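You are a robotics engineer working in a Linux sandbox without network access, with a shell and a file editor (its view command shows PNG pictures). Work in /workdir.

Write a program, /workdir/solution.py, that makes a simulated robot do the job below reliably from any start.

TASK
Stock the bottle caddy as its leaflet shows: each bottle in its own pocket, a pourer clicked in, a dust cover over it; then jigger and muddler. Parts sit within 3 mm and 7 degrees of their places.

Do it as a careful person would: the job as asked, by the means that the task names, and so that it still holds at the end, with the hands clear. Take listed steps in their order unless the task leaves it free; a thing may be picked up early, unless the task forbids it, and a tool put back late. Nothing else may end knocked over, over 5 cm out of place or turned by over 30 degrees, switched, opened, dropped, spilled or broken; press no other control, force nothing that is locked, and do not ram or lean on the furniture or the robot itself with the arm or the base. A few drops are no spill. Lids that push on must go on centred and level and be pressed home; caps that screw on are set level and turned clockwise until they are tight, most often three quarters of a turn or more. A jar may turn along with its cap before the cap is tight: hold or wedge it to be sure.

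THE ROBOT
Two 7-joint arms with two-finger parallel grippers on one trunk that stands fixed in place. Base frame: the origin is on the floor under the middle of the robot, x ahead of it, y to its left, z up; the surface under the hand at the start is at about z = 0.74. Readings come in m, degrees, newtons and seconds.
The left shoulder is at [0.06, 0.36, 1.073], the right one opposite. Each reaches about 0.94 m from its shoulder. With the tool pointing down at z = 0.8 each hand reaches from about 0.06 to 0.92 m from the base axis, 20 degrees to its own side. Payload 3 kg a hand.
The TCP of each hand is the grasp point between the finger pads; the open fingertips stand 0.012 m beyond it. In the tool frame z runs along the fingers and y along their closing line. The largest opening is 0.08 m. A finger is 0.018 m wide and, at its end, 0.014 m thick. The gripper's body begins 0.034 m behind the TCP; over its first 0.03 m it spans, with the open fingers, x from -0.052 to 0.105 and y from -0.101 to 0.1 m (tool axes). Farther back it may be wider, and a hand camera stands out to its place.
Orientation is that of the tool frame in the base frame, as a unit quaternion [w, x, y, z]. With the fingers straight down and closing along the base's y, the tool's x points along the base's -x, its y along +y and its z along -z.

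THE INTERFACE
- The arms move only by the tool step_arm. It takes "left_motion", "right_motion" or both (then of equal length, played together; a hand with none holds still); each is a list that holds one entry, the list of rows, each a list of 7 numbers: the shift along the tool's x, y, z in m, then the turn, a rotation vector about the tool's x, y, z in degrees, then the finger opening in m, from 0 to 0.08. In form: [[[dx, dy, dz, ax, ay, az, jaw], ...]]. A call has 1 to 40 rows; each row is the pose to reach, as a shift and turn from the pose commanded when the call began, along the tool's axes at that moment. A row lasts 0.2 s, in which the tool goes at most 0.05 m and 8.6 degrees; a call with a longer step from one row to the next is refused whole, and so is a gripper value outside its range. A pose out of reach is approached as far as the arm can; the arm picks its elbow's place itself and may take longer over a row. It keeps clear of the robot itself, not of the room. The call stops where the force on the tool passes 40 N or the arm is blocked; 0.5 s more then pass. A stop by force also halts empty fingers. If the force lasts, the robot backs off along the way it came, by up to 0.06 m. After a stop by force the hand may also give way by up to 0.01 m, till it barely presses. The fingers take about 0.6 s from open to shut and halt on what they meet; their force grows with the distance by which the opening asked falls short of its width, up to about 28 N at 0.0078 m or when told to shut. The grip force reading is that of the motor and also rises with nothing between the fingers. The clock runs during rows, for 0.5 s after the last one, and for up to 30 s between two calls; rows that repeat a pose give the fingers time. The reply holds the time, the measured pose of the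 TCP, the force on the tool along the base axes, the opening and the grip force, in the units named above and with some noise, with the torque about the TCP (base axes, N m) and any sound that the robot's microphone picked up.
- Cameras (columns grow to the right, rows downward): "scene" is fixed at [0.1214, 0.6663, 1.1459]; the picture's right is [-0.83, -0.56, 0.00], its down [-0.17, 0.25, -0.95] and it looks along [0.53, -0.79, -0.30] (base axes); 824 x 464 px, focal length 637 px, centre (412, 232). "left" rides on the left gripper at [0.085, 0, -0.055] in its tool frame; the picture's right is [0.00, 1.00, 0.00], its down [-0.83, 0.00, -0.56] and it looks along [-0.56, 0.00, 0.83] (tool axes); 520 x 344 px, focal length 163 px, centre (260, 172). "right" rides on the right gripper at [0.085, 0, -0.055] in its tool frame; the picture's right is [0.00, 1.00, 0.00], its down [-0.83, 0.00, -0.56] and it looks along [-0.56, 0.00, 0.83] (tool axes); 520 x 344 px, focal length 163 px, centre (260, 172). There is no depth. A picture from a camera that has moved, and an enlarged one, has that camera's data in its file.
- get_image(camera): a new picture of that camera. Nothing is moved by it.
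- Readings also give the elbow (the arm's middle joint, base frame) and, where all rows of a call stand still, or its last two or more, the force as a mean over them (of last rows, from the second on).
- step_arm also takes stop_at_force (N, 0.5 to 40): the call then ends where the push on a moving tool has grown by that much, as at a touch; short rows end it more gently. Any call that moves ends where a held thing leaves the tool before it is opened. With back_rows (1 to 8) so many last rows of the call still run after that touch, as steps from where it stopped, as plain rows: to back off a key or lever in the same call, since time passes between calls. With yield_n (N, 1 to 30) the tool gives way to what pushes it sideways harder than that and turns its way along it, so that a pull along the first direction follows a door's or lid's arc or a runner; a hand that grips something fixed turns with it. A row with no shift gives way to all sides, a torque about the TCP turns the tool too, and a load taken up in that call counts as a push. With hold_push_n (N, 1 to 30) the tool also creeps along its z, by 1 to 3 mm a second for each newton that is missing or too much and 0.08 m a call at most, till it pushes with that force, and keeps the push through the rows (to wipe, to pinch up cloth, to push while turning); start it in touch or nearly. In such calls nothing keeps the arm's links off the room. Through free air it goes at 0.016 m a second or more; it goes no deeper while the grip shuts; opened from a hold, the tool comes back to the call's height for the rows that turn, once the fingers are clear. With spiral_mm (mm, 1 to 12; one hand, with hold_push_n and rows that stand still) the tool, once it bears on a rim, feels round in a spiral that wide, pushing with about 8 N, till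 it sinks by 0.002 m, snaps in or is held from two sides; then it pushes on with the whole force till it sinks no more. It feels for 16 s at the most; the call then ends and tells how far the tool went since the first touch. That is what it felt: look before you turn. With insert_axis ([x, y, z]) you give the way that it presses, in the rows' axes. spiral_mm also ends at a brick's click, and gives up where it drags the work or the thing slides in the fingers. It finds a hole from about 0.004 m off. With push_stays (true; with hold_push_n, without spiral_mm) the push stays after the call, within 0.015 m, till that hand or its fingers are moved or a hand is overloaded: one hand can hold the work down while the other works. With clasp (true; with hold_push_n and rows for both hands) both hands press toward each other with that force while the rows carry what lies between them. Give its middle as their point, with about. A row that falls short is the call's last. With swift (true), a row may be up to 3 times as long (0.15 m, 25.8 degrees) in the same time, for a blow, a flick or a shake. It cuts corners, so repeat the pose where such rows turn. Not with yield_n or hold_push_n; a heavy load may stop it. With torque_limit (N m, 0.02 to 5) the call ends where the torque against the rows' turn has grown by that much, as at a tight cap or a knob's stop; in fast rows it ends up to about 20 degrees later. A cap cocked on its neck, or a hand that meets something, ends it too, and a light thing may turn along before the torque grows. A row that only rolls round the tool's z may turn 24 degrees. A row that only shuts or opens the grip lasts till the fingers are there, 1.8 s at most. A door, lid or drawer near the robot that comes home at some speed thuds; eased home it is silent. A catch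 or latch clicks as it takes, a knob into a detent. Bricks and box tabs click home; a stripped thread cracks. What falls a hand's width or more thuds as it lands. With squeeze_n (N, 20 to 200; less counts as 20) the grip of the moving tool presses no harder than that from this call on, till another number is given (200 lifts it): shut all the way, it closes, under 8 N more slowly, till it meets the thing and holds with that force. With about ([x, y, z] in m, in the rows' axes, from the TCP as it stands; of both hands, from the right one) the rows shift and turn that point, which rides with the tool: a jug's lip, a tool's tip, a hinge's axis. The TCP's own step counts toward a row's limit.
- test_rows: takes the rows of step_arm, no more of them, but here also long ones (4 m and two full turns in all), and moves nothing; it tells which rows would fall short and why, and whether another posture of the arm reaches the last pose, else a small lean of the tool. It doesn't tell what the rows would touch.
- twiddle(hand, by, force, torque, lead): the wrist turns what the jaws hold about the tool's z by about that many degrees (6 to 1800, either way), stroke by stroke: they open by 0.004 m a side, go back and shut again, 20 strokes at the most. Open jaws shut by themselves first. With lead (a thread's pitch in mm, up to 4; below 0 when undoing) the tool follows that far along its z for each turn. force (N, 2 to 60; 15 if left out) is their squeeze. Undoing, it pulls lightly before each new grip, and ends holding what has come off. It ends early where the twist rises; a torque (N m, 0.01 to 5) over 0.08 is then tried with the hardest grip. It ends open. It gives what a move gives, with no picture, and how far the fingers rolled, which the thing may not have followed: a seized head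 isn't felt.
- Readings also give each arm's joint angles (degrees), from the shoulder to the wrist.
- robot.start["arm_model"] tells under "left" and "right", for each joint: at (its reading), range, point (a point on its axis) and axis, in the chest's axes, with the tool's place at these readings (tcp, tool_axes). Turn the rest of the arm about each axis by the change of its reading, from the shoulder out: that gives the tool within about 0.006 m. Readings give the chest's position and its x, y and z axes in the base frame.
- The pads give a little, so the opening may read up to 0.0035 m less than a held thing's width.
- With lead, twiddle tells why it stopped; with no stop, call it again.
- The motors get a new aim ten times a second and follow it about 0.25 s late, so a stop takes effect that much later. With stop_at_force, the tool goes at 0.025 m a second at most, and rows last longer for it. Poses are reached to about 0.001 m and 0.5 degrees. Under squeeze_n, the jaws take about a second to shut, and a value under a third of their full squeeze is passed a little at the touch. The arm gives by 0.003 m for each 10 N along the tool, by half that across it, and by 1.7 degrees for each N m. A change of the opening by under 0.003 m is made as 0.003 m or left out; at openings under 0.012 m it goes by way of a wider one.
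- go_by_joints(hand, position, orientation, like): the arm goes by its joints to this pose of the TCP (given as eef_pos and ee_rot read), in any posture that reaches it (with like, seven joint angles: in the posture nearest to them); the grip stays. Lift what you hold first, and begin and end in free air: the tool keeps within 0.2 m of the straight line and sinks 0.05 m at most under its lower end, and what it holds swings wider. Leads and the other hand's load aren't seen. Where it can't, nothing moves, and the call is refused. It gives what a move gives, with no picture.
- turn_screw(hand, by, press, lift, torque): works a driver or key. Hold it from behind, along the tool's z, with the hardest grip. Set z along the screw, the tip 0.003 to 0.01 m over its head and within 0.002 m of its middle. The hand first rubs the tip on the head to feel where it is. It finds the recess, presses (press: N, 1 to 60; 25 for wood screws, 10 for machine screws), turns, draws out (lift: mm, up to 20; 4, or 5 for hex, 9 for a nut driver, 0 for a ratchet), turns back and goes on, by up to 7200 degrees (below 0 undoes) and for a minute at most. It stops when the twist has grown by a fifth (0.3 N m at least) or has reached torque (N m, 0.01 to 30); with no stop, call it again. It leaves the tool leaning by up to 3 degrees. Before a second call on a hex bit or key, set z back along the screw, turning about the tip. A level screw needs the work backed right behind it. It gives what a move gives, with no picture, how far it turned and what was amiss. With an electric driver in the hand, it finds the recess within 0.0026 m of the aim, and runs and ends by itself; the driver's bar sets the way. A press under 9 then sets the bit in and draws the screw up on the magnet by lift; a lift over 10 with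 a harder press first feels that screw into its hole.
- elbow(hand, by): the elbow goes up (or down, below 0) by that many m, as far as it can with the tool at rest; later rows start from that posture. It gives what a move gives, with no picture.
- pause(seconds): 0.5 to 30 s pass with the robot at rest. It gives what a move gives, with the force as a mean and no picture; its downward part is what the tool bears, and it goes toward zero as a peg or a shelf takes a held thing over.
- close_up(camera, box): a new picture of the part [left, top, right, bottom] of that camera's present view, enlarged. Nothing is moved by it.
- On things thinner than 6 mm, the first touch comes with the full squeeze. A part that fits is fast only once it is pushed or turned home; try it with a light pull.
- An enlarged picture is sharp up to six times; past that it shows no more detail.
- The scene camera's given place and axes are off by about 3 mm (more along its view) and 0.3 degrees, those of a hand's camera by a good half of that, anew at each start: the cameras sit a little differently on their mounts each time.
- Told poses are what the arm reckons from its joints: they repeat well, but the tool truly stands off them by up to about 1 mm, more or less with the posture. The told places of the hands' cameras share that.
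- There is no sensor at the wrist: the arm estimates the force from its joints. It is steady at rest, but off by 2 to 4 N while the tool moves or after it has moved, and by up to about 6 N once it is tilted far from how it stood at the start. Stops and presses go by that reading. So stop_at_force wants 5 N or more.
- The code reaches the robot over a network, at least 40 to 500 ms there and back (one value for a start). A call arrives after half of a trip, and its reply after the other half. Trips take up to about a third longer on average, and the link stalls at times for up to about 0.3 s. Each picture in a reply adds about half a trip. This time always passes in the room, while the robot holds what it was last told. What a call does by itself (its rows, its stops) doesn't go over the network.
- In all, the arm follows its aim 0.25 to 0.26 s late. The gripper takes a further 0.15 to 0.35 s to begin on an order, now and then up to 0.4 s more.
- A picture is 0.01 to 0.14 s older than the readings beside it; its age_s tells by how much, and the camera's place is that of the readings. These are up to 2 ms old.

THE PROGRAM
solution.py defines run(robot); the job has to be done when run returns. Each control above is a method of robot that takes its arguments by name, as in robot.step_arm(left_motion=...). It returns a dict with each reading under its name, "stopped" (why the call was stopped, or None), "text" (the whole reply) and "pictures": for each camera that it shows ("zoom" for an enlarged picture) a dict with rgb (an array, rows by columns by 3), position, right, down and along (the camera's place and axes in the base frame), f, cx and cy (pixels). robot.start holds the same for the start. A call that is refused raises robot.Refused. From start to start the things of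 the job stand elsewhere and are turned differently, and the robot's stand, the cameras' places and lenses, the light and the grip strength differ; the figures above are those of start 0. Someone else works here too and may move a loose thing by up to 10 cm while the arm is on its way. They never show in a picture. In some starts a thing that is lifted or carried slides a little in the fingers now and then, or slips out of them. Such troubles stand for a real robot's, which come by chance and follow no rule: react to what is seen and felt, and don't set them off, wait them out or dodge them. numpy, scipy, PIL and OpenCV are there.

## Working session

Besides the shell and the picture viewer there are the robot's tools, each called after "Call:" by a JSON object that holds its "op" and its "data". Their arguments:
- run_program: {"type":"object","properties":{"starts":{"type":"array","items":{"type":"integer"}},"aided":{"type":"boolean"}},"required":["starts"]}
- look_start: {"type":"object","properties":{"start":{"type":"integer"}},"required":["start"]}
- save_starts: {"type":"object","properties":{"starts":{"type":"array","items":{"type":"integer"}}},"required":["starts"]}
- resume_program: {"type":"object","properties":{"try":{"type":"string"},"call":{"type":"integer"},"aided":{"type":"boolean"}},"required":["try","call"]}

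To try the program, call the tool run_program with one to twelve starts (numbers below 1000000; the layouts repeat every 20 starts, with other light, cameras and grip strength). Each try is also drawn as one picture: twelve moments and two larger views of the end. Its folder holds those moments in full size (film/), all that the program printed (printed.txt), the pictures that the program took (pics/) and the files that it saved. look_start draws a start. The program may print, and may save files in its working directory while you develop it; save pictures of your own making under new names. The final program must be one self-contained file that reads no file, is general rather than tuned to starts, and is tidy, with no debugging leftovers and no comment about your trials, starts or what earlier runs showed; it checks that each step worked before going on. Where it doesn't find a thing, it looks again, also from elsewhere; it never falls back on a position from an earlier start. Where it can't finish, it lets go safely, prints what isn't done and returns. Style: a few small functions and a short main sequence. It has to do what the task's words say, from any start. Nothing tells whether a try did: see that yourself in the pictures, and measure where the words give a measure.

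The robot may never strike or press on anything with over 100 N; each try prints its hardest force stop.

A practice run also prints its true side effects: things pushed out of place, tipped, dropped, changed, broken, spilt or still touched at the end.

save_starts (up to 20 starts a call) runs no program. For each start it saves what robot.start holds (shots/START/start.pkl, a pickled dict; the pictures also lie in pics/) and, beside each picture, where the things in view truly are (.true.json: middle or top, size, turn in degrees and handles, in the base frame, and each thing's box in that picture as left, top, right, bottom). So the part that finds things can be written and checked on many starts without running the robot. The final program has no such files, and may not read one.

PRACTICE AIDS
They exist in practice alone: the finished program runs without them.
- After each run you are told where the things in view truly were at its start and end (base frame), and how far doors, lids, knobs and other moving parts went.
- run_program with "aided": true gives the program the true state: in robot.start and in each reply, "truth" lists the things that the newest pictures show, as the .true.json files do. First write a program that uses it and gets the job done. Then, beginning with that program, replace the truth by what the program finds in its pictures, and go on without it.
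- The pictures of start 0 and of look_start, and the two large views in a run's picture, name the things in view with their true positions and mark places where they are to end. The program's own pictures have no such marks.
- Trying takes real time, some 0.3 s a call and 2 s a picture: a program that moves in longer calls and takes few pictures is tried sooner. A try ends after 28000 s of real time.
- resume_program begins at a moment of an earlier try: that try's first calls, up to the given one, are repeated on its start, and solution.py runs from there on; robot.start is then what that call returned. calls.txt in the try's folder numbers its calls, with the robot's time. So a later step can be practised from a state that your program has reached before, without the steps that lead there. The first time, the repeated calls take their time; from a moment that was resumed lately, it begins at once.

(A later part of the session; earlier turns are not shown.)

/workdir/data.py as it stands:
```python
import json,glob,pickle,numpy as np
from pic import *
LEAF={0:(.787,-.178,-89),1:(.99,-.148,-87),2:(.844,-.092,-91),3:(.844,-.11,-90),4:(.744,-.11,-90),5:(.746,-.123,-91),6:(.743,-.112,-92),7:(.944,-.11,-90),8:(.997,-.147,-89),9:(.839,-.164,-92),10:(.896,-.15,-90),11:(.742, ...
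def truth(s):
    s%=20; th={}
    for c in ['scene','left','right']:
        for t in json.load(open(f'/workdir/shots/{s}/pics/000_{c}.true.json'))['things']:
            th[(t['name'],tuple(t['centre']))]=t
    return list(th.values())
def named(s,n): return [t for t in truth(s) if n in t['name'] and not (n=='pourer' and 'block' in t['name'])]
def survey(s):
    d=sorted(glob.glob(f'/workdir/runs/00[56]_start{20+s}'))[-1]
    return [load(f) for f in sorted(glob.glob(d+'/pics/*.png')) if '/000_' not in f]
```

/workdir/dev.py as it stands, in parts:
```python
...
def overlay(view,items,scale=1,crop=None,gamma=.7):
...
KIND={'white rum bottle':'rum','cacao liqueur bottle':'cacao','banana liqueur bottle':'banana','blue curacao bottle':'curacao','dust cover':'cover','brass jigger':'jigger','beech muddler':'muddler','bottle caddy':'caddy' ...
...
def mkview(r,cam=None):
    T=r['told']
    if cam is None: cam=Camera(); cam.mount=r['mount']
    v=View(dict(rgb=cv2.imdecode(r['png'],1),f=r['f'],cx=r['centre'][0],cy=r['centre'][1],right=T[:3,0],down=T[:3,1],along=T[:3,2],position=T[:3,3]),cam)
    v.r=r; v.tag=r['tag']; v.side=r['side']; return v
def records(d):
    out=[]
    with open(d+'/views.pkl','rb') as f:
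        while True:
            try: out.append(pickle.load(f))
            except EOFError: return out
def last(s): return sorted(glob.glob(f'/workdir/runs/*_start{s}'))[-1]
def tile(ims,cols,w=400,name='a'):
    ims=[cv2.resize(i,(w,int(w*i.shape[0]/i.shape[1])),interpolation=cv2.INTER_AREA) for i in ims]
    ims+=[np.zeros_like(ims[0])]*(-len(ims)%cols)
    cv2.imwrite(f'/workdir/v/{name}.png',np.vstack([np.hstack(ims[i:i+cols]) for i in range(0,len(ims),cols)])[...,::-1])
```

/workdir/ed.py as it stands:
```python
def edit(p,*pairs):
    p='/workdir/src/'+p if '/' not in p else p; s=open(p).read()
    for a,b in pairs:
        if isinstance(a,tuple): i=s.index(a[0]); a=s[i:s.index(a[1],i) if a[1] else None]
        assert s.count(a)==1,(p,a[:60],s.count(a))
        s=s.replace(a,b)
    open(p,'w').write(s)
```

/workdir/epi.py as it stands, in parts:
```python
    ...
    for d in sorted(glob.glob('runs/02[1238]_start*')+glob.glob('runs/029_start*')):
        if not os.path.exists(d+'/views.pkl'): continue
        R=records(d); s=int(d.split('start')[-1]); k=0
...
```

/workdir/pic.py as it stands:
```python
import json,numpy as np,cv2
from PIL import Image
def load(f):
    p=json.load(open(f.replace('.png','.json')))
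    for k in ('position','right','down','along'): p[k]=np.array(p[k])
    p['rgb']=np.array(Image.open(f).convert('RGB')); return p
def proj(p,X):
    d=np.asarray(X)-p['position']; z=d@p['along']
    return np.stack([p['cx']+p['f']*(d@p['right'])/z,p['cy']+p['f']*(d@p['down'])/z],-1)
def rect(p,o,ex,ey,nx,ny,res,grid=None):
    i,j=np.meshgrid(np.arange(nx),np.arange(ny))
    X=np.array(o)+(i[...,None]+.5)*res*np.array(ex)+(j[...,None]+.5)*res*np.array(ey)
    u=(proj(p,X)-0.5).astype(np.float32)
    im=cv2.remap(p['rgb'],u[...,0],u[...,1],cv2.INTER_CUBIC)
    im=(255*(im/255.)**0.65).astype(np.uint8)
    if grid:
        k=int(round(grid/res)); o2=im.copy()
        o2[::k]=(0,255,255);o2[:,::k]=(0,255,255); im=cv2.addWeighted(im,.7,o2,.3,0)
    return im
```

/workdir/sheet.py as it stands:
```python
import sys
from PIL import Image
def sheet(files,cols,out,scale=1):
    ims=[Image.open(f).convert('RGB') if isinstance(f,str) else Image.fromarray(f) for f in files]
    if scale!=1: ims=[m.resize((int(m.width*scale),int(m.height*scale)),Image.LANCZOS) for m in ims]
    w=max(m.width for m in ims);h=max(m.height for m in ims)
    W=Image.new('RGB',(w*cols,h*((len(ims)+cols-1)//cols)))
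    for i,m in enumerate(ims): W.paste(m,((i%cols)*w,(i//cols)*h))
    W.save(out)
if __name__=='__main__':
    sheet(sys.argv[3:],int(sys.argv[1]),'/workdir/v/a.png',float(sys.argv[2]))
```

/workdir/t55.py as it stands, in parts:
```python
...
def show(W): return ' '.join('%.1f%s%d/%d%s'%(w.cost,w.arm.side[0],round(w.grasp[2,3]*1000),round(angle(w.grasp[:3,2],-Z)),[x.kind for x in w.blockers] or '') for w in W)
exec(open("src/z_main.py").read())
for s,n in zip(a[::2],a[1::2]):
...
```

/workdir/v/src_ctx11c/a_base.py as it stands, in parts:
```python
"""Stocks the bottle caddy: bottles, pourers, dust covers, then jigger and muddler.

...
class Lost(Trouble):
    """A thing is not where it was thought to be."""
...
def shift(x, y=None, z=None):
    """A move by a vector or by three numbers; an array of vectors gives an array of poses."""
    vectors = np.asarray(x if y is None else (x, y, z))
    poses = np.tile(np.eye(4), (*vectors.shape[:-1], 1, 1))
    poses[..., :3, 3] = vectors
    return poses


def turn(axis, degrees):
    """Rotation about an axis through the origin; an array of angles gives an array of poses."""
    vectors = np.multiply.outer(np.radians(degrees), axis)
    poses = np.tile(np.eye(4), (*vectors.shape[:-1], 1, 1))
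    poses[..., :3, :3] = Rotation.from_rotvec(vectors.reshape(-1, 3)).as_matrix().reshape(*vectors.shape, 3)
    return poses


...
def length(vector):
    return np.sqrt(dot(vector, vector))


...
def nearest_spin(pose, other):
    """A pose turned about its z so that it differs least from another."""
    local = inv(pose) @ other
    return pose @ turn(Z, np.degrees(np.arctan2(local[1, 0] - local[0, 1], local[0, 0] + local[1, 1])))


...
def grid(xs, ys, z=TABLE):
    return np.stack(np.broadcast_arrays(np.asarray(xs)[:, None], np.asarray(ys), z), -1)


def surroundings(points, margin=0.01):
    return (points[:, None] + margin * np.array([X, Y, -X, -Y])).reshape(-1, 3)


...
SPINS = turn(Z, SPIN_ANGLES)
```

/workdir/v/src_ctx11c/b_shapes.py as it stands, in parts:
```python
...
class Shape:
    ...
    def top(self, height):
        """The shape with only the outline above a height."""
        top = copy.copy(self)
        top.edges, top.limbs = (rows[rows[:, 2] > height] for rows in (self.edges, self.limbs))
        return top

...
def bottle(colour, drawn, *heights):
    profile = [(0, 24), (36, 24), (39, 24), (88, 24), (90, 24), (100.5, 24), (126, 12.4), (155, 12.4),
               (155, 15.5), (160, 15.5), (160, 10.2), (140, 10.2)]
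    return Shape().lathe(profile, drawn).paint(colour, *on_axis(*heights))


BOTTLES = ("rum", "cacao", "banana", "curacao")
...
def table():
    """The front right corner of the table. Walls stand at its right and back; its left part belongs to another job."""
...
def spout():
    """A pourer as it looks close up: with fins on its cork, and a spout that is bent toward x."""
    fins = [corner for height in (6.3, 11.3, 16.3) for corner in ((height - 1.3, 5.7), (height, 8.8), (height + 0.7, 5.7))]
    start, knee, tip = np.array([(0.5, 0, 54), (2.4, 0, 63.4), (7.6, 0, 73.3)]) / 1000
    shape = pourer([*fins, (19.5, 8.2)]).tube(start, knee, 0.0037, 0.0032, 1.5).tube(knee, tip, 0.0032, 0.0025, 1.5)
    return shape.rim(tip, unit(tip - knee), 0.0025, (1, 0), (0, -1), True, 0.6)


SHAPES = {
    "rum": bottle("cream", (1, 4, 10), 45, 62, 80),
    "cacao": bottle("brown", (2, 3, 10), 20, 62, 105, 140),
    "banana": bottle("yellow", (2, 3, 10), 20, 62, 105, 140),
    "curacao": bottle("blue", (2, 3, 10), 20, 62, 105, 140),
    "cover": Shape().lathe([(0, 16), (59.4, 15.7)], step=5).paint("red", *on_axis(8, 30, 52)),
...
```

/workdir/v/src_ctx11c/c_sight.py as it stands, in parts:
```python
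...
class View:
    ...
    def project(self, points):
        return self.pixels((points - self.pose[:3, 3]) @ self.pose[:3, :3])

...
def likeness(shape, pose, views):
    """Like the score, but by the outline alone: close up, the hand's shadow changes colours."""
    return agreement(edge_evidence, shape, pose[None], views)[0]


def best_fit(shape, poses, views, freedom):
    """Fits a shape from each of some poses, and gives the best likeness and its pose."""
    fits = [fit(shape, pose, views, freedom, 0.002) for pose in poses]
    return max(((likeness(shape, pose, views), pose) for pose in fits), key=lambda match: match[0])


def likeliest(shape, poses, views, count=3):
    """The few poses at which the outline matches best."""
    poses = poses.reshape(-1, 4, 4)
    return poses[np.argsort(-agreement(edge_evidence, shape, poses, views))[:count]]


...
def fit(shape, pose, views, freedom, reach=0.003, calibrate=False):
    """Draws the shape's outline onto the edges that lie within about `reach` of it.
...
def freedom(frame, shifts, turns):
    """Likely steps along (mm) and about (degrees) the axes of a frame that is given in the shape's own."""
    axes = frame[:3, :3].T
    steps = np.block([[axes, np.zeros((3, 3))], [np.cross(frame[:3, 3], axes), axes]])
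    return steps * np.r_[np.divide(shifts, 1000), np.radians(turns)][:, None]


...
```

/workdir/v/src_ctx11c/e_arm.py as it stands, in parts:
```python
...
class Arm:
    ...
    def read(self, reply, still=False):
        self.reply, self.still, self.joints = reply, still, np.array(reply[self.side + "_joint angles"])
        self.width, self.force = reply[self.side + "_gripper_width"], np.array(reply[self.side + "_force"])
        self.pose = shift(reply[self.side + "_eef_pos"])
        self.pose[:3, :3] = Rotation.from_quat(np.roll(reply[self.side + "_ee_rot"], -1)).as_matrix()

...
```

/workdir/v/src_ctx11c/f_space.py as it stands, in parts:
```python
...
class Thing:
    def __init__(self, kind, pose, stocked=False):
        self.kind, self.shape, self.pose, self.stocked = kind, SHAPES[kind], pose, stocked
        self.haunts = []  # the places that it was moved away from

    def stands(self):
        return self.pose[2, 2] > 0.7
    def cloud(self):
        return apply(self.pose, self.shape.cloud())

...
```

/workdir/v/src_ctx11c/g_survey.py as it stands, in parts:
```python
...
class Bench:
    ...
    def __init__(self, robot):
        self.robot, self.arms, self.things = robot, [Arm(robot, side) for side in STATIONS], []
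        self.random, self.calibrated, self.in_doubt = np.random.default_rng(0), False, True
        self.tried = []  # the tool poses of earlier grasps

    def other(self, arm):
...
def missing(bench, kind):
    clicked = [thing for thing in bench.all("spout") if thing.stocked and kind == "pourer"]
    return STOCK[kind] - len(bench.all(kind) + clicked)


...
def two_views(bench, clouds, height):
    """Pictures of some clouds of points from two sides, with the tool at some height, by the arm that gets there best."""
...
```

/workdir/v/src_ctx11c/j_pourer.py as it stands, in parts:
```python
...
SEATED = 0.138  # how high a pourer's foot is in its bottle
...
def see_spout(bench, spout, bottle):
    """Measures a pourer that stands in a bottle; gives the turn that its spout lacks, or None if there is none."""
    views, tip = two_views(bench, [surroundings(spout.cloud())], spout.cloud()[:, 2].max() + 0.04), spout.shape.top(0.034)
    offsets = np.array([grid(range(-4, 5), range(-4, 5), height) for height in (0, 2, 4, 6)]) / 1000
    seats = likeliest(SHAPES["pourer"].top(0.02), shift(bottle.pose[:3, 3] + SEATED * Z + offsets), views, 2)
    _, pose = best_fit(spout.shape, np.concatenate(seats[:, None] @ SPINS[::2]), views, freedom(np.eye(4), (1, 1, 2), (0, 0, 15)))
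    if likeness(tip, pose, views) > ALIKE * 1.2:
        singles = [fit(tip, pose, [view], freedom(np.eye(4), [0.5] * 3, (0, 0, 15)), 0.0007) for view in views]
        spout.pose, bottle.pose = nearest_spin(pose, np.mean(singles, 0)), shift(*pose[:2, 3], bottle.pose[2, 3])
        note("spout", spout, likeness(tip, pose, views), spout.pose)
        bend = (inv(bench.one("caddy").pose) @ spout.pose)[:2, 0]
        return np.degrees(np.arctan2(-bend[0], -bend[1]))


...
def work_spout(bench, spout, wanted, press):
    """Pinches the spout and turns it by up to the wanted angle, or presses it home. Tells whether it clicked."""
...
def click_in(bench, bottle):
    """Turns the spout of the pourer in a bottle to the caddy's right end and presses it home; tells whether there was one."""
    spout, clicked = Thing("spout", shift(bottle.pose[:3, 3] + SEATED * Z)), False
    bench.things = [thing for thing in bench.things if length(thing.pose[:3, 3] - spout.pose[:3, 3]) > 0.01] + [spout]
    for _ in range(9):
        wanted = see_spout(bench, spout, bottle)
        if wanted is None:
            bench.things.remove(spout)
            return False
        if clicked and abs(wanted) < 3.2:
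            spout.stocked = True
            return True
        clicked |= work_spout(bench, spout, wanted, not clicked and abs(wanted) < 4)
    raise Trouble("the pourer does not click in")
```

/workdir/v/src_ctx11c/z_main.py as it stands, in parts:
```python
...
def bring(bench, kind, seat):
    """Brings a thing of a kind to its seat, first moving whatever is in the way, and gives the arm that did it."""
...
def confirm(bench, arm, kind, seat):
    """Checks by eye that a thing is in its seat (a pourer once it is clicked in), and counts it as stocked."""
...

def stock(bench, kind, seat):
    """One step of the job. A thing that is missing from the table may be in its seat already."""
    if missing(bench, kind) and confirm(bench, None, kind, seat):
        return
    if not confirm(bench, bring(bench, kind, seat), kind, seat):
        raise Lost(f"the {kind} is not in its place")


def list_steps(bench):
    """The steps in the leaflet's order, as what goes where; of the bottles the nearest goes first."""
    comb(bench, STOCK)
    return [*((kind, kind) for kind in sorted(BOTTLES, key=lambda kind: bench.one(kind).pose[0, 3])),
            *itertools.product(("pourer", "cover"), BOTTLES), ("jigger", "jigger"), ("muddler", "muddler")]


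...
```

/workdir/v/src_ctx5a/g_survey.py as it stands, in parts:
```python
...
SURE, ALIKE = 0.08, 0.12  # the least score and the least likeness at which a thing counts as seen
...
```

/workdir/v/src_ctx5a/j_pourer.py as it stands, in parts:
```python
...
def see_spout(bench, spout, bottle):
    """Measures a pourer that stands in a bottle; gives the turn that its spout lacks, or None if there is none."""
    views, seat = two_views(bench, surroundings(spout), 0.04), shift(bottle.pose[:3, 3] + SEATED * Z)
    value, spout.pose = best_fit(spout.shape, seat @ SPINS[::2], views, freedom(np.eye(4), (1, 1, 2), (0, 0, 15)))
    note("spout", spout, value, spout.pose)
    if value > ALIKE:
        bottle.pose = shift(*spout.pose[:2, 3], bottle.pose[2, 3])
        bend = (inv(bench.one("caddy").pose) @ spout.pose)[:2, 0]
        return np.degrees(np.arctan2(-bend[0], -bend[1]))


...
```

```bash
cd /workdir && head -32 runs/044_start321/log.txt | cut -c1-170; echo ......; awk '/spout 0.24 e\[0.4 -0.9 -0.2\]/{n++} n>=1' runs/044_start328/log.txt | grep -v "^  see\|again\|refuted\|inspect" | cut -c1-150 | head -60; echo ...; grep -n -A22 "trouble 460" runs/044_start328/log.txt | cut -c1-150
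```

```text
  see caddy 0.18 [ 0.791 -0.16 ] MB 182
  see leaflet 0.32 [ 0.897 -0.153] MB 182
  see other leaflet 0.36 [0.898 0.554] MB 182
  see table 0.41 [ 0.551 -0.601] MB 182
  see table 0.42 [ 0.551 -0.578] MB 305
  see block 0.35 [ 0.79  -0.437] MB 353
  see cover 0.46 0.44 0.43 0.39 MB 353
  see banana 0.18 MB 353
  see curacao 0.27 MB 353
  see cacao 0.35 MB 353
  see jigger 0.3 MB 353
  see muddler 0.35 MB 353
  see pourer 0.23 0.22 0.2 0.15 MB 546
  see rum 0.2 MB 546
#82 t79 STOCK banana [0.595 0.128] right cost0.4 w25 tilt15
    spot 0.41 e[0.4 -1.0 0.0] tilt0.0/0
    closed 25.0/25
    draw in [73.  0.  0.]
    load 0.40 e[0.1 -0.3 -0.2] tilt0.0/0 slid [ 0.3 -0.1  0.1] [-0. -0.  0.]
    recaddy 0.40 e[-0.9 -0.0 0.0] tilt0.0/0
    spot 0.36 e[-1.4 -0.6 0.2] tilt0.3/0
#110 t158 STOCK curacao [0.62  0.055] right cost0.3 w25 tilt0
    spot 0.40 e[0.5 -0.3 0.0] tilt0.0/0
    closed 25.5/25
    draw in [26.  0.  0.]
    load 0.37 e[-0.7 -0.4 0.1] tilt0.3/0 slid [-0.6  0.1 -1. ] [ 0.  0. -0.]
    recaddy 0.38 e[-0.2 -0.3 0.0] tilt0.0/0
    spot 0.37 e[-0.6 -0.5 0.3] tilt0.1/0
#138 t206 STOCK cacao [0.724 0.059] right cost0.9 w25 tilt15
    spot 0.41 e[0.2 -0.3 0.0] tilt0.0/0
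    closed 25.3/25
    draw in [27.  0.  0.]
......
    spout 0.24 e[0.4 -0.9 -0.2] tilt0.0/0 yaw-90/-89
    pinch right 30.0 0.8 0.8
    closed 7.7/8
    press -2.1 F [-2. -1.  1.] stop
    spout 0.25 e[-0.2 -0.1 -0.6] tilt0.0/0 yaw-89/-89
    pinch right 30.0 -0.7 -0.7
    closed 7.7/8
    press -1.4 F [-2. -2.  3.] stop
    spout 0.26 e[-0.6 -0.1 -0.6] tilt0.0/0 yaw-90/-90
    pinch right 30.0 0.8 0.8
    closed 7.7/8
    press -1.5 F [-1. -3.  2.] stop
    spout 0.26 e[-0.5 -0.9 -0.5] tilt0.0/0 yaw-90/-90
    pinch right 30.0 0.4 0.4
    closed 7.8/8
    press -1.5 F [-2. -1.  2.] stop
    spout 0.26 e[-0.4 -0.4 -0.4] tilt0.0/0 yaw-89/-89
    pinch right 30.0 -0.3 -0.3
    closed 7.8/8
    press -1.7 F [-2. -2.  3.] stop
    spout 0.27 e[-0.8 -0.7 -0.6] tilt0.0/0 yaw-89/-89
    pinch right 30.0 -0.9 -0.9
    closed 7.7/8
    press -1.3 F [-2. -3.  3.] stop
    spout 0.26 e[0.4 -1.0 -0.7] tilt0.0/0 yaw-89/-90
    pinch right 30.0 -0.2 -0.2
    closed 7.9/8
    press -1.3 F [-2. -1.  2.] stop
    spout 0.22 e[-0.3 -1.1 -0.0] tilt0.0/0 yaw-91/-90
    pinch right 30.0 1.2 1.2
    closed 7.6/8
    press -2.0 F [-2. -2.  2.] stop
    spout 0.27 e[0.1 -0.5 -0.6] tilt0.0/0 yaw-89/-89
    pinch right 30.0 -0.9 -0.9
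    closed 7.7/8
    press -1.6 F [-1. -1.  2.] stop
trouble 1064 Trouble('the pourer does not click in')
    spot 0.23 e[-1.0 -0.8 1.3] tilt90.0/90 yaw-149/-149
    spot 0.16 e[-1.5 -0.8 0.3] tilt89.9/90 yaw33/-149
    spot 0.05 e[-49.6 -23.6 1.2] tilt90.0/90 yaw13/-149
    spot 0.05 e[-96.2 115.1 6.2] tilt90.0/90 yaw72/-149
    spot 0.07 e[-119.0 120.8 -10.1] tilt90.0/90 yaw1/-149
    spot 0.05 e[-93.5 150.5 4.8] tilt106.2/90 yaw-46/-149
    spot 0.08 e[-118.9 125.3 -10.6] tilt90.0/90 yaw1/-149
    spot 0.03 e[-66.6 123.2 6.6] tilt90.0/90 yaw-45/-149
    spot 0.04 e[-59.7 138.2 6.7] tilt90.0/90 yaw-180/-149
    spout 0.25 e[-0.2 -0.4 -0.6] tilt0.0/0 yaw-90/-90
    pinch right 30.0 0.6 0.6
    closed 7.7/8
    press -1.5 F [-2. -1.  2.] stop
    spout 0.25 e[-0.3 -0.3 -0.5] tilt0.0/0 yaw-90/-90
    pinch right 30.0 0.0 0.0
    closed 7.7/8
    press -1.6 F [-2. -2.  2.] stop
    spout 0.27 e[-0.3 -0.7 -0.8] tilt0.0/0 yaw-89/-89
    pinch right 30.0 -0.2 -0.2
    closed 7.7/8
    press -1.2 F [-3. -1.  2.] stop
    spout 0.26 e[0.4 -0.4 -0.6] tilt0.0/0 yaw-90/-89
    pinch right 30.0 0.6 0.6
...
90:trouble 460 Lost('the pourer is not in its place')
91-  see caddy 0.18 [ 0.803 -0.163] MB 547
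92-  see leaflet 0.2 [ 0.901 -0.148] MB 547
93-  see other leaflet 0.4 [0.898 0.555] MB 547
94-  see block 0.31 [ 0.766 -0.404] MB 547
95-    again 0.13 pourer e[-1.0 -0.2 0.6] tilt90.0/90 yaw31/-149
96-  inspect 507 pourer [ 0.835 -0.366  0.763]
97-  see pourer 0.12 MB 547
98-    spot 0.23 e[-1.0 -0.9 1.2] tilt90.0/90 yaw-149/-149
99-    spot 0.22 e[-1.0 -0.9 1.1] tilt89.9/90 yaw32/-149
100-  see pourer 0.09 MB 547
101-  inspect 517 pourer [ 0.793 -0.389  0.761]
102-  see pourer 0.05 MB 547
103-    spot 0.06 e[-46.9 -19.5 2.1] tilt82.0/90 yaw-164/-149
104-  refuted pourer
105-  see pourer 0.06 MB 547
106-  see pourer 0.06 MB 547
107-  see pourer 0.06 MB 547
108-#534 t982 SHIFT>0.76,0.08 pourer [ 0.694 -0.486] right cost22.4 w39++ tilt22
109-    spot 0.07 e[4.2 -8.7 0.5] tilt90.0/90 yaw-12/-95
110-  see pourer 0.15 0.05 MB 547
111-  see pourer 0.06 MB 547
112-  see pourer 0.06 MB 547
```

```bash
cd /workdir && cat > t66.py <<'E'
exec(open('dev.py').read())
R=records(last(328)); S=SHAPES['spout']; TOP=S.top(.034); ims=[]
for lo,hi in ((450,460),(526,534)):
    rs=[r for r in R if lo<=r['n']<=hi][-2:]; V=[mkview(r) for r in rs]; print([r['n'] for r in rs],[r['side'] for r in rs])
    seat=shift(.842,-.125,.894); F=freedom(np.eye(4),(1,1,2),(0,0,15))
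    offsets = np.array([grid(range(-4, 5), range(-4, 5), height) for height in (0, 2, 4, 6)]) / 1000
    seats = likeliest(SHAPES["pourer"].top(0.02), shift(seat[:3,3] + offsets), V, 5); print(((seats-seat)[:,:3,3]*1000).round())
    for name,P in (('grid',np.concatenate(seats[:2,None]@SPINS[::2])),('seat',seat@SPINS)):
        val,pose=best_fit(S,P,V,F); print(name,round(val,2),likeness(TOP,pose,V).round(2),[likeness(TOP,pose,[v]).round(2) for v in V],((pose-seat)[:3,3]*1000).round(1),np.degrees(np.arctan2(pose[1,0],pose[0,0])).round())
    ims+=[overlay(v,[(S,pose)],2) for v in V]
tile(ims,2,760)
E
python3 t66.py
```

```text
[454, 460] ['right', 'right']
[[-2.  0.  0.]
 [-2.  0.  2.]
 [-2. -1.  0.]
 [-1.  0.  0.]
 [-2.  1.  0.]]
grid 0.15 0.13 [np.float64(0.11), np.float64(0.13)] [-1.7  0.1  1.6] -121.0
seat 0.15 0.12 [np.float64(0.11), np.float64(0.13)] [-1.6  0.1  1.6] -123.0
[528, 534] ['right', 'right']
[[-2.  0.  2.]
 [-2.  0.  0.]
 [-3.  1.  0.]
 [-2.  1.  0.]
 [-1. -1.  0.]]
grid 0.15 0.12 [np.float64(0.08), np.float64(0.14)] [-1.7 -0.   1.5] -95.0
seat 0.15 0.12 [np.float64(0.08), np.float64(0.15)] [-1.6  0.   1.5] -98.0
```

View /workdir/v/a.png

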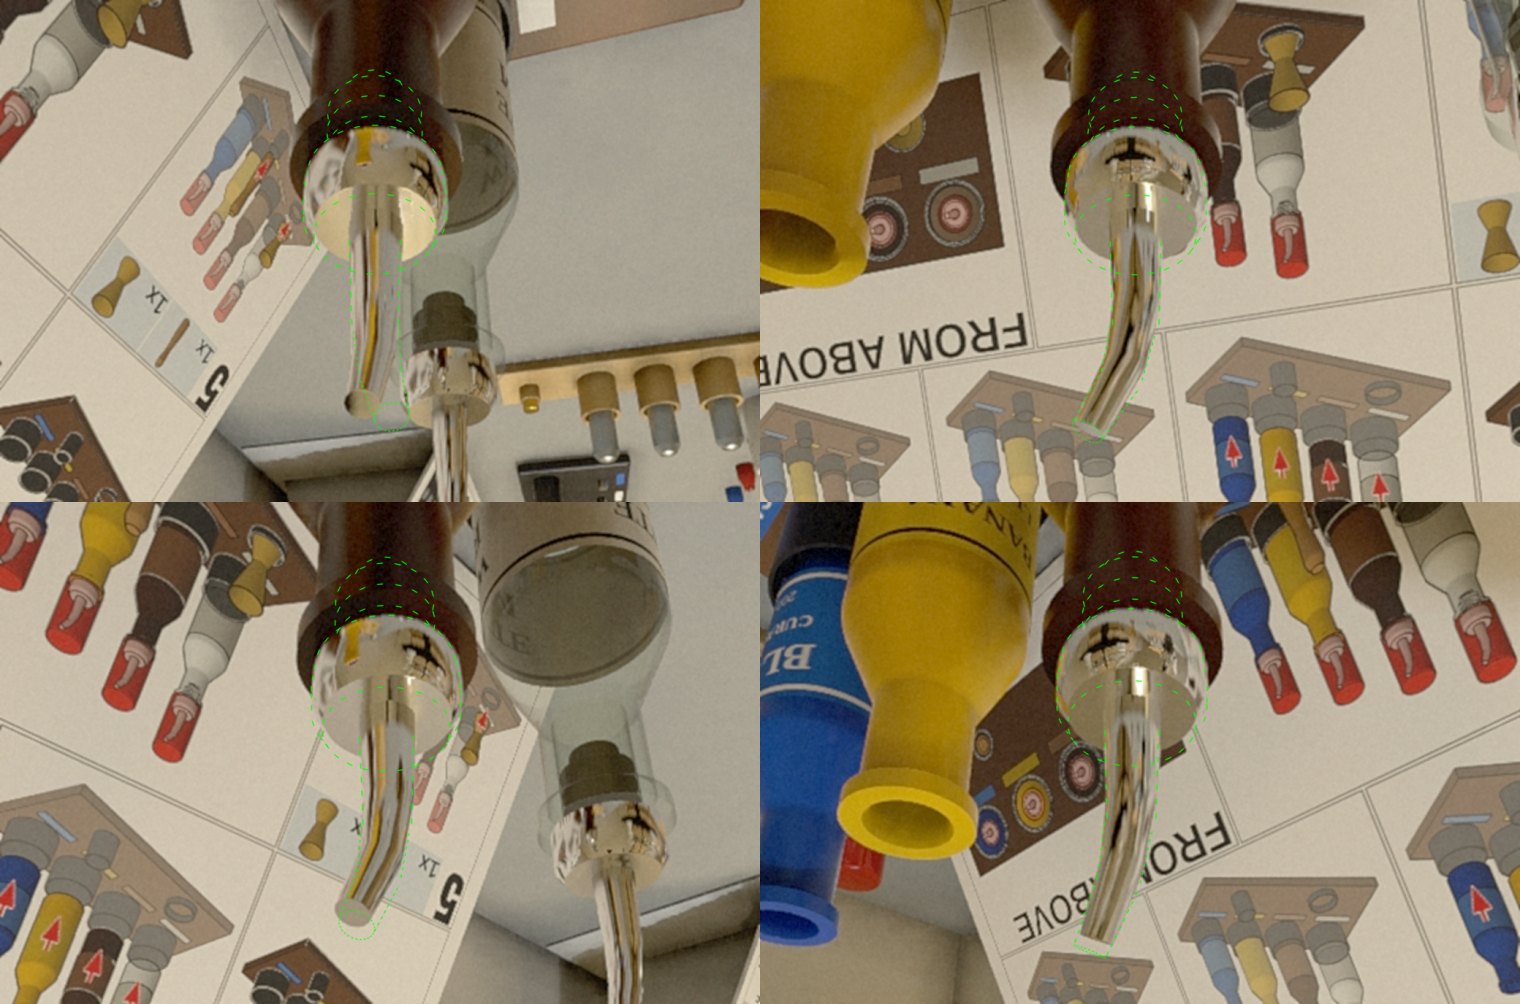

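```bash
cd /workdir && ls runs/*/views.pkl | tr '\n' ' '; cat > t67.py <<'E'
"""collect view pairs of spouts -> v/spouts_N.pkl"""
__name__='x'; exec(open('epi.py').read())
for d in sorted(glob.glob('runs/04[4-9]_start*')):
    if not os.path.exists(d+'/views.pkl'): continue
    R=records(d); out=[]
    for a,r in zip(R,R[1:]):
        if r['n']-a['n']>12 or a['load'] or r['load'] or a['f']<450 or r['f']<450 or a['eef'][2,3]<1.0 or r['eef'][2,3]<1.0 or abs(a['eef']-r['eef']).max()<.2: continue
        V=[mkview(a),mkview(r)]; B=[t for t in r['truth']+a['truth'] if KIND.get(t['name']) in BOTTLES and t['centre'][2]>.83]
        if not B: continue
        ray=lambda v,p:length(v.project(np.array([p]))[0][0]-np.array(v.size)/2)
        t=min(B,key=lambda t:sum(ray(v,[*t['centre'][:2],.93]) for v in V))
        if max(ray(v,[*t['centre'][:2],.93]) for v in V)>50 or any(c['name']=='dust cover' and c['centre'][2]>.9 for c in r['truth']): continue
        P=[p for p in r['truth']+a['truth'] if p['name']=='pourer' and length(np.subtract(p['centre'],t['centre'])[:2])<.01]
        out.append((a,r,t,P[:1]))
    if len(out)>26: out=out[:12]+out[12::5]
    pickle.dump(out,open('v/spouts_%s.pkl'%d[-3:],'wb')); print(d,len(out),sum(not o[3] for o in out))
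E
python3 t67.py; ls -la v/spouts*
```

```text
runs/012_start42/views.pkl runs/012_start50/views.pkl runs/013_start61/views.pkl runs/013_start74/views.pkl runs/014_start60/views.pkl runs/014_start62/views.pkl runs/014_start63/views.pkl runs/014_start64/views.pkl runs/014_start65/views.pkl runs/014_start66/views.pkl runs/014_start67/views.pkl runs/014_start68/views.pkl runs/014_start69/views.pkl runs/014_start74/views.pkl runs/015_start70/views.pkl runs/015_start71/views.pkl runs/015_start72/views.pkl runs/015_start73/views.pkl runs/015_start74/views.pkl runs/015_start75/views.pkl runs/015_start76/views.pkl runs/015_start77/views.pkl runs/015_start78/views.pkl runs/015_start79/views.pkl runs/017_start10/views.pkl runs/018_start10/views.pkl runs/019_start10/views.pkl runs/020_start10/views.pkl runs/022_start106/views.pkl runs/022_start107/views.pkl runs/022_start114/views.pkl runs/022_start119/views.pkl runs/023_start120/views.pkl runs/023_start128/views.pkl runs/026_start7/views.pkl runs/028_start164/views.pkl runs/028_start170/views.pkl runs/029_start192/views.pkl runs/030_start213/views.pkl runs/036_start261/views.pkl runs/036_start265/views.pkl runs/036_start273/views.pkl runs/039_start262/views.pkl runs/039_start263/views.pkl runs/040_start263/views.pkl runs/040_start298/views.pkl runs/041_start301/views.pkl runs/041_start302/views.pkl runs/041_start304/views.pkl runs/041_start305/views.pkl runs/042_start309/views.pkl runs/042_start312/views.pkl runs/042_start313/views.pkl runs/042_start316/views.pkl runs/043_start315/views.pkl runs/043_start323/views.pkl runs/044_start321/views.pkl runs/044_start324/views.pkl runs/044_start325/views.pkl runs/044_start326/views.pkl runs/044_start327/views.pkl runs/044_start328/views.pkl runs/044_start321 9 0
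runs/044_start324 13 0
runs/044_start325 12 0
runs/044_start326 12 0
runs/044_start327 13 0
runs/044_start328 23 0
-rw-r--r-- 1 agent agent  4919633 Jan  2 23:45 v/spouts_321.pkl
-rw-r--r-- 1 agent agent  6267259 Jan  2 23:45 v/spouts_324.pkl
-rw-r--r-- 1 agent agent  6201530 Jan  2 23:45 v/spouts_325.pkl
-rw-r--r-- 1 agent agent  6998036 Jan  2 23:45 v/spouts_326.pkl
-rw-r--r-- 1 agent agent  7645682 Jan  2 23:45 v/spouts_327.pkl
-rw-r--r-- 1 agent agent 14284084 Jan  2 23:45 v/spouts_328.pkl
```

```bash
cd /workdir && sed -i "s/runs\/04\[4-9\]_start\*')/runs\/04[0-9]_start*')+glob.glob('runs\/036*')/" t67.py && python3 t67.py | tr '\n' ';' && cat > t68.py <<'E'
exec(open('dev.py').read())
S=SHAPES['spout']; TIP=S.top(.034); VIS=S.top(.024); F=freedom(np.eye(4),(1,1,2),(0,0,15)); rng=np.random.default_rng(0)
def offs(r,zs,st=1): return np.array([grid(np.arange(-r,r+.1,st),np.arange(-r,r+.1,st),h) for h in zs]).reshape(-1,3)/1000
def bf(shape,poses,V,F,reach):
    fits=[fit(shape,p,V,F,reach) for p in poses]; return max(((likeness(shape,p,V),p) for p in fits),key=lambda m:m[0])
def now(c,V):
    seats=likeliest(SHAPES['pourer'].top(.02),shift(c+offs(4,(0,2,4,6))),V,2); return best_fit(S,np.concatenate(seats[:,None]@SPINS[::2]),V,F)[1]
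def two(shape,reach,n,zs):
    def f(c,V):
        seats=likeliest(SHAPES['pourer'].top(.024),shift(c+offs(4,zs)),V,n)
        return bf(shape,likeliest(shape,seats[:,None]@SPINS,V,8),V,F,reach)[1]
    return f
M={'now':now,'tip2':two(TIP,.002,60,range(-2,5)),'vis2':two(VIS,.002,60,range(-2,5)),'tip1':two(TIP,.001,60,range(-2,5)),'vis1':two(VIS,.001,60,range(-2,5))}
out={k:[] for k in M}; part=int(sys.argv[1])
for f in sorted(glob.glob('v/spouts_*.pkl'))[part::2]:
    for a,r,t,P in pickle.load(open(f,'rb')):
        V=[mkview(a),mkview(r)]; c=np.r_[t['centre'][:2],.894]+.0025*turn(Z,rng.uniform(0,360))[:3,0]
        for k,m in M.items():
            t0=time.time(); pose=m(c,V); like=likeness(TIP,pose,V)
            singles=[fit(TIP,pose,[v],freedom(np.eye(4),[.5]*3,(0,0,15)),.0007) for v in V]; sl=np.mean([likeness(TIP,p,[v]) for p,v in zip(singles,V)]); pose=nearest_spin(pose,np.mean(singles,0))
            yaw=(np.degrees(np.arctan2(pose[1,0],pose[0,0]))-P[0]['yaw']+180)%360-180 if P else 0
            out[k].append((bool(P),like,sl,1000*length(pose[:3,3]+.037*Z-P[0]['centre']) if P else 0,yaw,time.time()-t0,int(f[-7:-4]),r['n'],pose[2,3]))
pickle.dump(out,open(f'v/sp{part}.pkl','wb'))
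E
cat > t69.py <<'E'
import pickle,numpy as np
np.set_printoptions(precision=2,linewidth=170,suppress=True)
a,b=(pickle.load(open(f'v/sp{k}.pkl','rb')) for k in (0,1))
for k in a:
    O=np.array(a[k]+b[k]); T,N=O[O[:,0]==1],O[O[:,0]==0]
    print(k,len(T),len(N),'t %.2f'%O[:,5].mean(),'\n  like',np.sort(T[:,1])[:6],'neg',np.sort(N[:,1])[-4:],'\n  single',np.sort(T[:,2])[:6],'neg',np.sort(N[:,2])[-4:],'\n  pos',np.median(T[:,3]).round(2),np.sort(T[:,3])[-5:],'yaw',np.std(T[:,4]).round(2),np.sort(abs(T[:,4]))[-6:])
E
export OMP_NUM_THREADS=1 OPENBLAS_NUM_THREADS=1; (python3 t68.py 0 & python3 t68.py 1; wait); python3 t69.py
```

```text
runs/036_start261 12 0;runs/036_start265 12 0;runs/036_start273 12 0;runs/040_start263 12 0;runs/040_start298 13 0;runs/041_start301 12 0;runs/041_start302 12 0;runs/041_start304 13 0;runs/041_start305 12 0;runs/042_start309 12 0;runs/042_start312 12 0;runs/042_start313 12 0;runs/042_start316 11 0;runs/043_start315 12 0;runs/043_start323 12 0;runs/044_start321 9 0;runs/044_start324 13 0;runs/044_start325 12 0;runs/044_start326 12 0;runs/044_start327 13 0;runs/044_start328 23 0;now 263 0 t 0.55 
  like [0.11 0.11 0.12 0.12 0.12 0.13] neg [] 
  single [0.11 0.11 0.13 0.13 0.13 0.15] neg [] 
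  pos 0.9 [1.86 1.87 1.93 1.97 1.97] yaw 5.73 [ 3.75 30.12 32.54 33.38 34.39 64.26]
tip2 263 0 t 0.34 
  like [0.21 0.21 0.22 0.22 0.23 0.24] neg [] 
  single [0.2  0.23 0.23 0.24 0.24 0.25] neg [] 
  pos 0.88 [1.84 1.9  1.92 2.14 2.21] yaw 1.0 [2.64 2.68 2.79 2.85 2.9  3.34]
vis2 263 0 t 0.46 
  like [0.21 0.21 0.22 0.23 0.23 0.23] neg [] 
  single [0.2  0.23 0.23 0.24 0.24 0.25] neg [] 
  pos 0.88 [1.89 1.9  1.93 1.98 2.  ] yaw 1.02 [2.67 2.79 2.83 2.84 3.25 3.33]
tip1 263 0 t 0.33 
  like [0.21 0.21 0.22 0.22 0.23 0.24] neg [] 
  single [0.2  0.23 0.23 0.24 0.24 0.24] neg [] 
  pos 0.89 [1.92 1.93 2.11 2.17 2.18] yaw 1.02 [2.64 2.67 2.86 2.91 3.34 3.5 ]
vis1 263 0 t 0.46 
  like [0.21 0.22 0.22 0.22 0.23 0.23] neg [] 
  single [0.2  0.23 0.23 0.24 0.24 0.25] neg [] 
  pos 0.89 [1.88 1.95 1.99 2.01 2.02] yaw 1.03 [2.69 2.77 2.83 2.88 3.33 3.49]
```

```bash
cd /workdir && python3 - <<'E'
s=open('t68.py').read()
s=s.replace("+.0025*turn(Z,","+.03*turn(Z,").replace("M={'now':now,'tip2':two(TIP,.002,60,range(-2,5)),'vis2':two(VIS,.002,60,range(-2,5)),'tip1':two(TIP,.001,60,range(-2,5)),'vis1':two(VIS,.001,60,range(-2,5))}","M={'now':now,'vis2':two(VIS,.002,60,range(-2,5))}")
s=s.replace("like=likeness(TIP,pose,V)","like=likeness(TIP,pose,V); lv=likeness(VIS,pose,V); lm=min(likeness(VIS,pose,[v]) for v in V)").replace("r['n'],pose[2,3]))","r['n'],pose[2,3],lv,lm))").replace("v/sp{part}","v/sn{part}")
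open('t70.py','w').write(s)
s=s.replace("+.03*turn(Z,","+.0025*turn(Z,").replace("v/sn{part}","v/sq{part}").replace("'now':now,",""); open('t71.py','w').write(s)
E
export OMP_NUM_THREADS=1 OPENBLAS_NUM_THREADS=1; (python3 t70.py 0 & python3 t70.py 1; wait; python3 t71.py 0 & python3 t71.py 1; wait); python3 - <<'E'
import pickle,numpy as np
np.set_printoptions(precision=3,linewidth=170,suppress=True)
for n in ('sn','sq'):
  a,b=(pickle.load(open(f'/workdir/v/{n}{k}.pkl','rb')) for k in (0,1))
  for k in a:
    O=np.array(a[k]+b[k])
    for name,c in (('tip',1),('vis',9),('min',10)): print(n,k,name,np.percentile(O[:,c],[0,1,5,50,90,95,99,100]))
print(np.percentile(O[:,8],[0,5,25,50,75,95,100]))
E
```

```text
sn now tip [-0.008  0.012  0.026  0.064  0.091  0.105  0.121  0.169]
sn now vis [0.01  0.015 0.031 0.067 0.095 0.1   0.116 0.158]
sn now min [-0.05  -0.022 -0.     0.044  0.07   0.08   0.096  0.105]
sn vis2 tip [0.011 0.019 0.041 0.076 0.104 0.109 0.129 0.168]
sn vis2 vis [0.023 0.033 0.05  0.076 0.1   0.108 0.127 0.158]
sn vis2 min [-0.038 -0.006  0.005  0.05   0.081  0.09   0.105  0.126]
sq vis2 tip [0.205 0.224 0.242 0.284 0.318 0.328 0.339 0.349]
sq vis2 vis [0.222 0.236 0.265 0.298 0.325 0.33  0.342 0.351]
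sq vis2 min [0.176 0.195 0.232 0.279 0.312 0.314 0.323 0.339]
[0.892 0.893 0.894 0.895 0.895 0.896 0.896]
```

```bash
cd /workdir && cat > /tmp/e.py <<'E'
from ed import edit
edit('j_pourer.py',(('    views, tip = two_views(','        spout.pose, bottle.pose ='),'''    views, shown = two_views(bench, [surroundings(spout.cloud())], spout.cloud()[:, 2].max() + 0.04), spout.shape.top(0.024)
    offsets = np.array([grid(range(-4, 5), range(-4, 5), height) for height in range(-2, 5)]) / 1000
    seats = likeliest(SHAPES["pourer"].top(0.024), shift(bottle.pose[:3, 3] + SEATED * Z + offsets), views, 60)
    value, pose = best_fit(shown, likeliest(shown, seats[:, None] @ SPINS, views, 8), views, freedom(np.eye(4), (1, 1, 2), (0, 0, 15)))
    if value > ALIKE * 1.4:
        singles = [fit(shown.top(0.034), pose, [view], freedom(np.eye(4), [0.5] * 3, (0, 0, 15)), 0.0007) for view in views]
'''),('likeness(tip, pose, views), spout.pose)','value, spout.pose)'),
('''    spout, clicked = Thing("spout", shift(bottle.pose[:3, 3] + SEATED * Z)), False
''','''    spout = Thing("spout", shift(bottle.pose[:3, 3] + SEATED * Z))
'''),('if clicked and abs(wanted) < 3.2','if bottle.clicked and abs(wanted) < 3.2'),
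('        clicked |= work_spout(bench, spout, wanted, not clicked and','        bottle.clicked |= work_spout(bench, spout, wanted, not bottle.clicked and'))
edit('f_space.py',('''        self.haunts = []  # the places that it was moved away from
''','''        self.haunts = []      # the places that it was moved away from
        self.clicked = False  # whether a pourer was heard to click into it
'''))
edit('g_survey.py',('''        self.tried = []  # the tool poses of earlier grasps
''','''        self.tried, self.delivered = [], []  # the tool poses of earlier grasps; what was let go in which seat
'''))
edit('z_main.py',(('def stock(','def list_steps'),'''def stock(bench, kind, seat):
    """One step of the job. A thing may be in its seat already if it was let go there or is missing from the table."""
    if ((kind, seat) in bench.delivered or missing(bench, kind)) and confirm(bench, None, kind, seat):
        return
    arm = bring(bench, kind, seat)
    bench.delivered.append((kind, seat))
    if not confirm(bench, arm, kind, seat):
        raise Lost(f"the {kind} is not in its place")


'''))
E
PYTHONPATH=. python3 /tmp/e.py; sed -n 444,462p runs/044_start321/calls.txt | tr '\n' ';'; cat > t72.py <<'E'
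exec(open('dev.py').read())
R=records(last(321)); last_=None
for r in R:
    m=[(t['centre'],t.get('tilt'),t['yaw']) for t in r['truth'] if 'muddler' in t['name']]
    if m and m!=last_: print(r['n'],r['clock'],r['side'],r['eef'][:3,3].round(3),m); last_=m
ims=[(255*(mkview(r).rgb/255.)**.7).astype(np.uint8) for r in R if 446<=r['n']<=458 or 548<=r['n']<=559 or 609<=r['n']<=621]; print(len(ims)); tile(ims[:6],3,520)
E
python3 t72.py
```

```text
444 709.6 s go_by_joints;445 710.6 s pause;446 710.7 s close_up;447 727.8 s step_arm;448 729.8 s go_by_joints;449 731.7 s go_by_joints;450 733.5 s go_by_joints;451 735.4 s go_by_joints;452 736.8 s step_arm;453 737.9 s pause;454 738.0 s close_up;455 741.4 s step_arm;456 742.5 s pause;457 742.6 s close_up;458 744.1 s step_arm;459 747.1 s step_arm;460 748.7 s step_arm;461 750.7 s step_arm;462 751.9 s step_arm;6 8.3 left [0.456 0.321 1.182] [([0.851, -0.435, 0.817], 0, -88.0)]
369 609.9 left [0.449 0.311 1.182] [([0.83, -0.435, 0.83], 21, -48.0)]
454 737.9 right [ 0.871 -0.518  0.868] [([0.852, -0.435, 0.818], 0, -48.0)]
553 913.4 right [ 0.919 -0.42   0.866] [([0.852, -0.435, 0.817], 0, -48.0)]
567 934.8 left [0.458 0.334 1.187] [([0.852, -0.435, 0.818], 0, -48.0)]
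631 1013.6 right [ 0.919 -0.42   0.866] [([0.852, -0.435, 0.817], 0, -48.0)]
645 1034.9 left [0.438 0.349 1.204] [([0.852, -0.435, 0.818], 0, -48.0)]
716 1125.6 right [ 0.918 -0.42   0.866] [([0.852, -0.435, 0.817], 0, -48.0)]
730 1147.4 left [0.454 0.328 1.212] [([0.852, -0.435, 0.818], 0, -48.0)]
802 1240.4 right [ 0.918 -0.42   0.866] [([0.852, -0.435, 0.817], 0, -48.0)]
816 1261.1 left [0.464 0.345 1.201] [([0.852, -0.435, 0.818], 0, -48.0)]
888 1352.8 right [ 0.918 -0.421  0.866] [([0.852, -0.435, 0.817], 0, -48.0)]
902 1374.9 left [0.467 0.32  1.218] [([0.852, -0.435, 0.818], 0, -48.0)]
972 1468.7 right [ 0.918 -0.42   0.867] [([0.852, -0.435, 0.817], 0, -48.0)]
986 1489.6 left [0.465 0.323 1.195] [([0.852, -0.435, 0.818], 0, -48.0)]
1059 1586.3 right [ 0.919 -0.419  0.866] [([0.852, -0.435, 0.817], 0, -48.0)]
1073 1607.1 left [0.434 0.339 1.185] [([0.852, -0.435, 0.818], 0, -48.0)]
1145 1702.1 right [ 0.918 -0.42   0.866] [([0.852, -0.435, 0.817], 0, -48.0)]
1159 1724.3 left [0.453 0.346 1.189] [([0.852, -0.435, 0.818], 0, -48.0)]
1224 1813.3 right [ 0.919 -0.42   0.867] [([0.852, -0.435, 0.817], 0, -48.0)]
1243 1840.4 left [0.464 0.314 1.196] [([0.852, -0.435, 0.818], 0, -48.0)]
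1305 1923.8 right [ 0.919 -0.42   0.866] [([0.852, -0.435, 0.817], 0, -49.0)]
1319 1945.7 left [0.445 0.313 1.192] [([0.852, -0.435, 0.818], 0, -49.0)]
1390 2047.9 right [ 0.919 -0.42   0.866] [([0.852, -0.435, 0.817], 0, -48.0)]
1404 2070.2 left [0.465 0.321 1.18 ] [([0.852, -0.435, 0.818], 0, -48.0)]
1473 2172.7 right [ 0.919 -0.421  0.866] [([0.852, -0.435, 0.817], 0, -48.0)]
7
```

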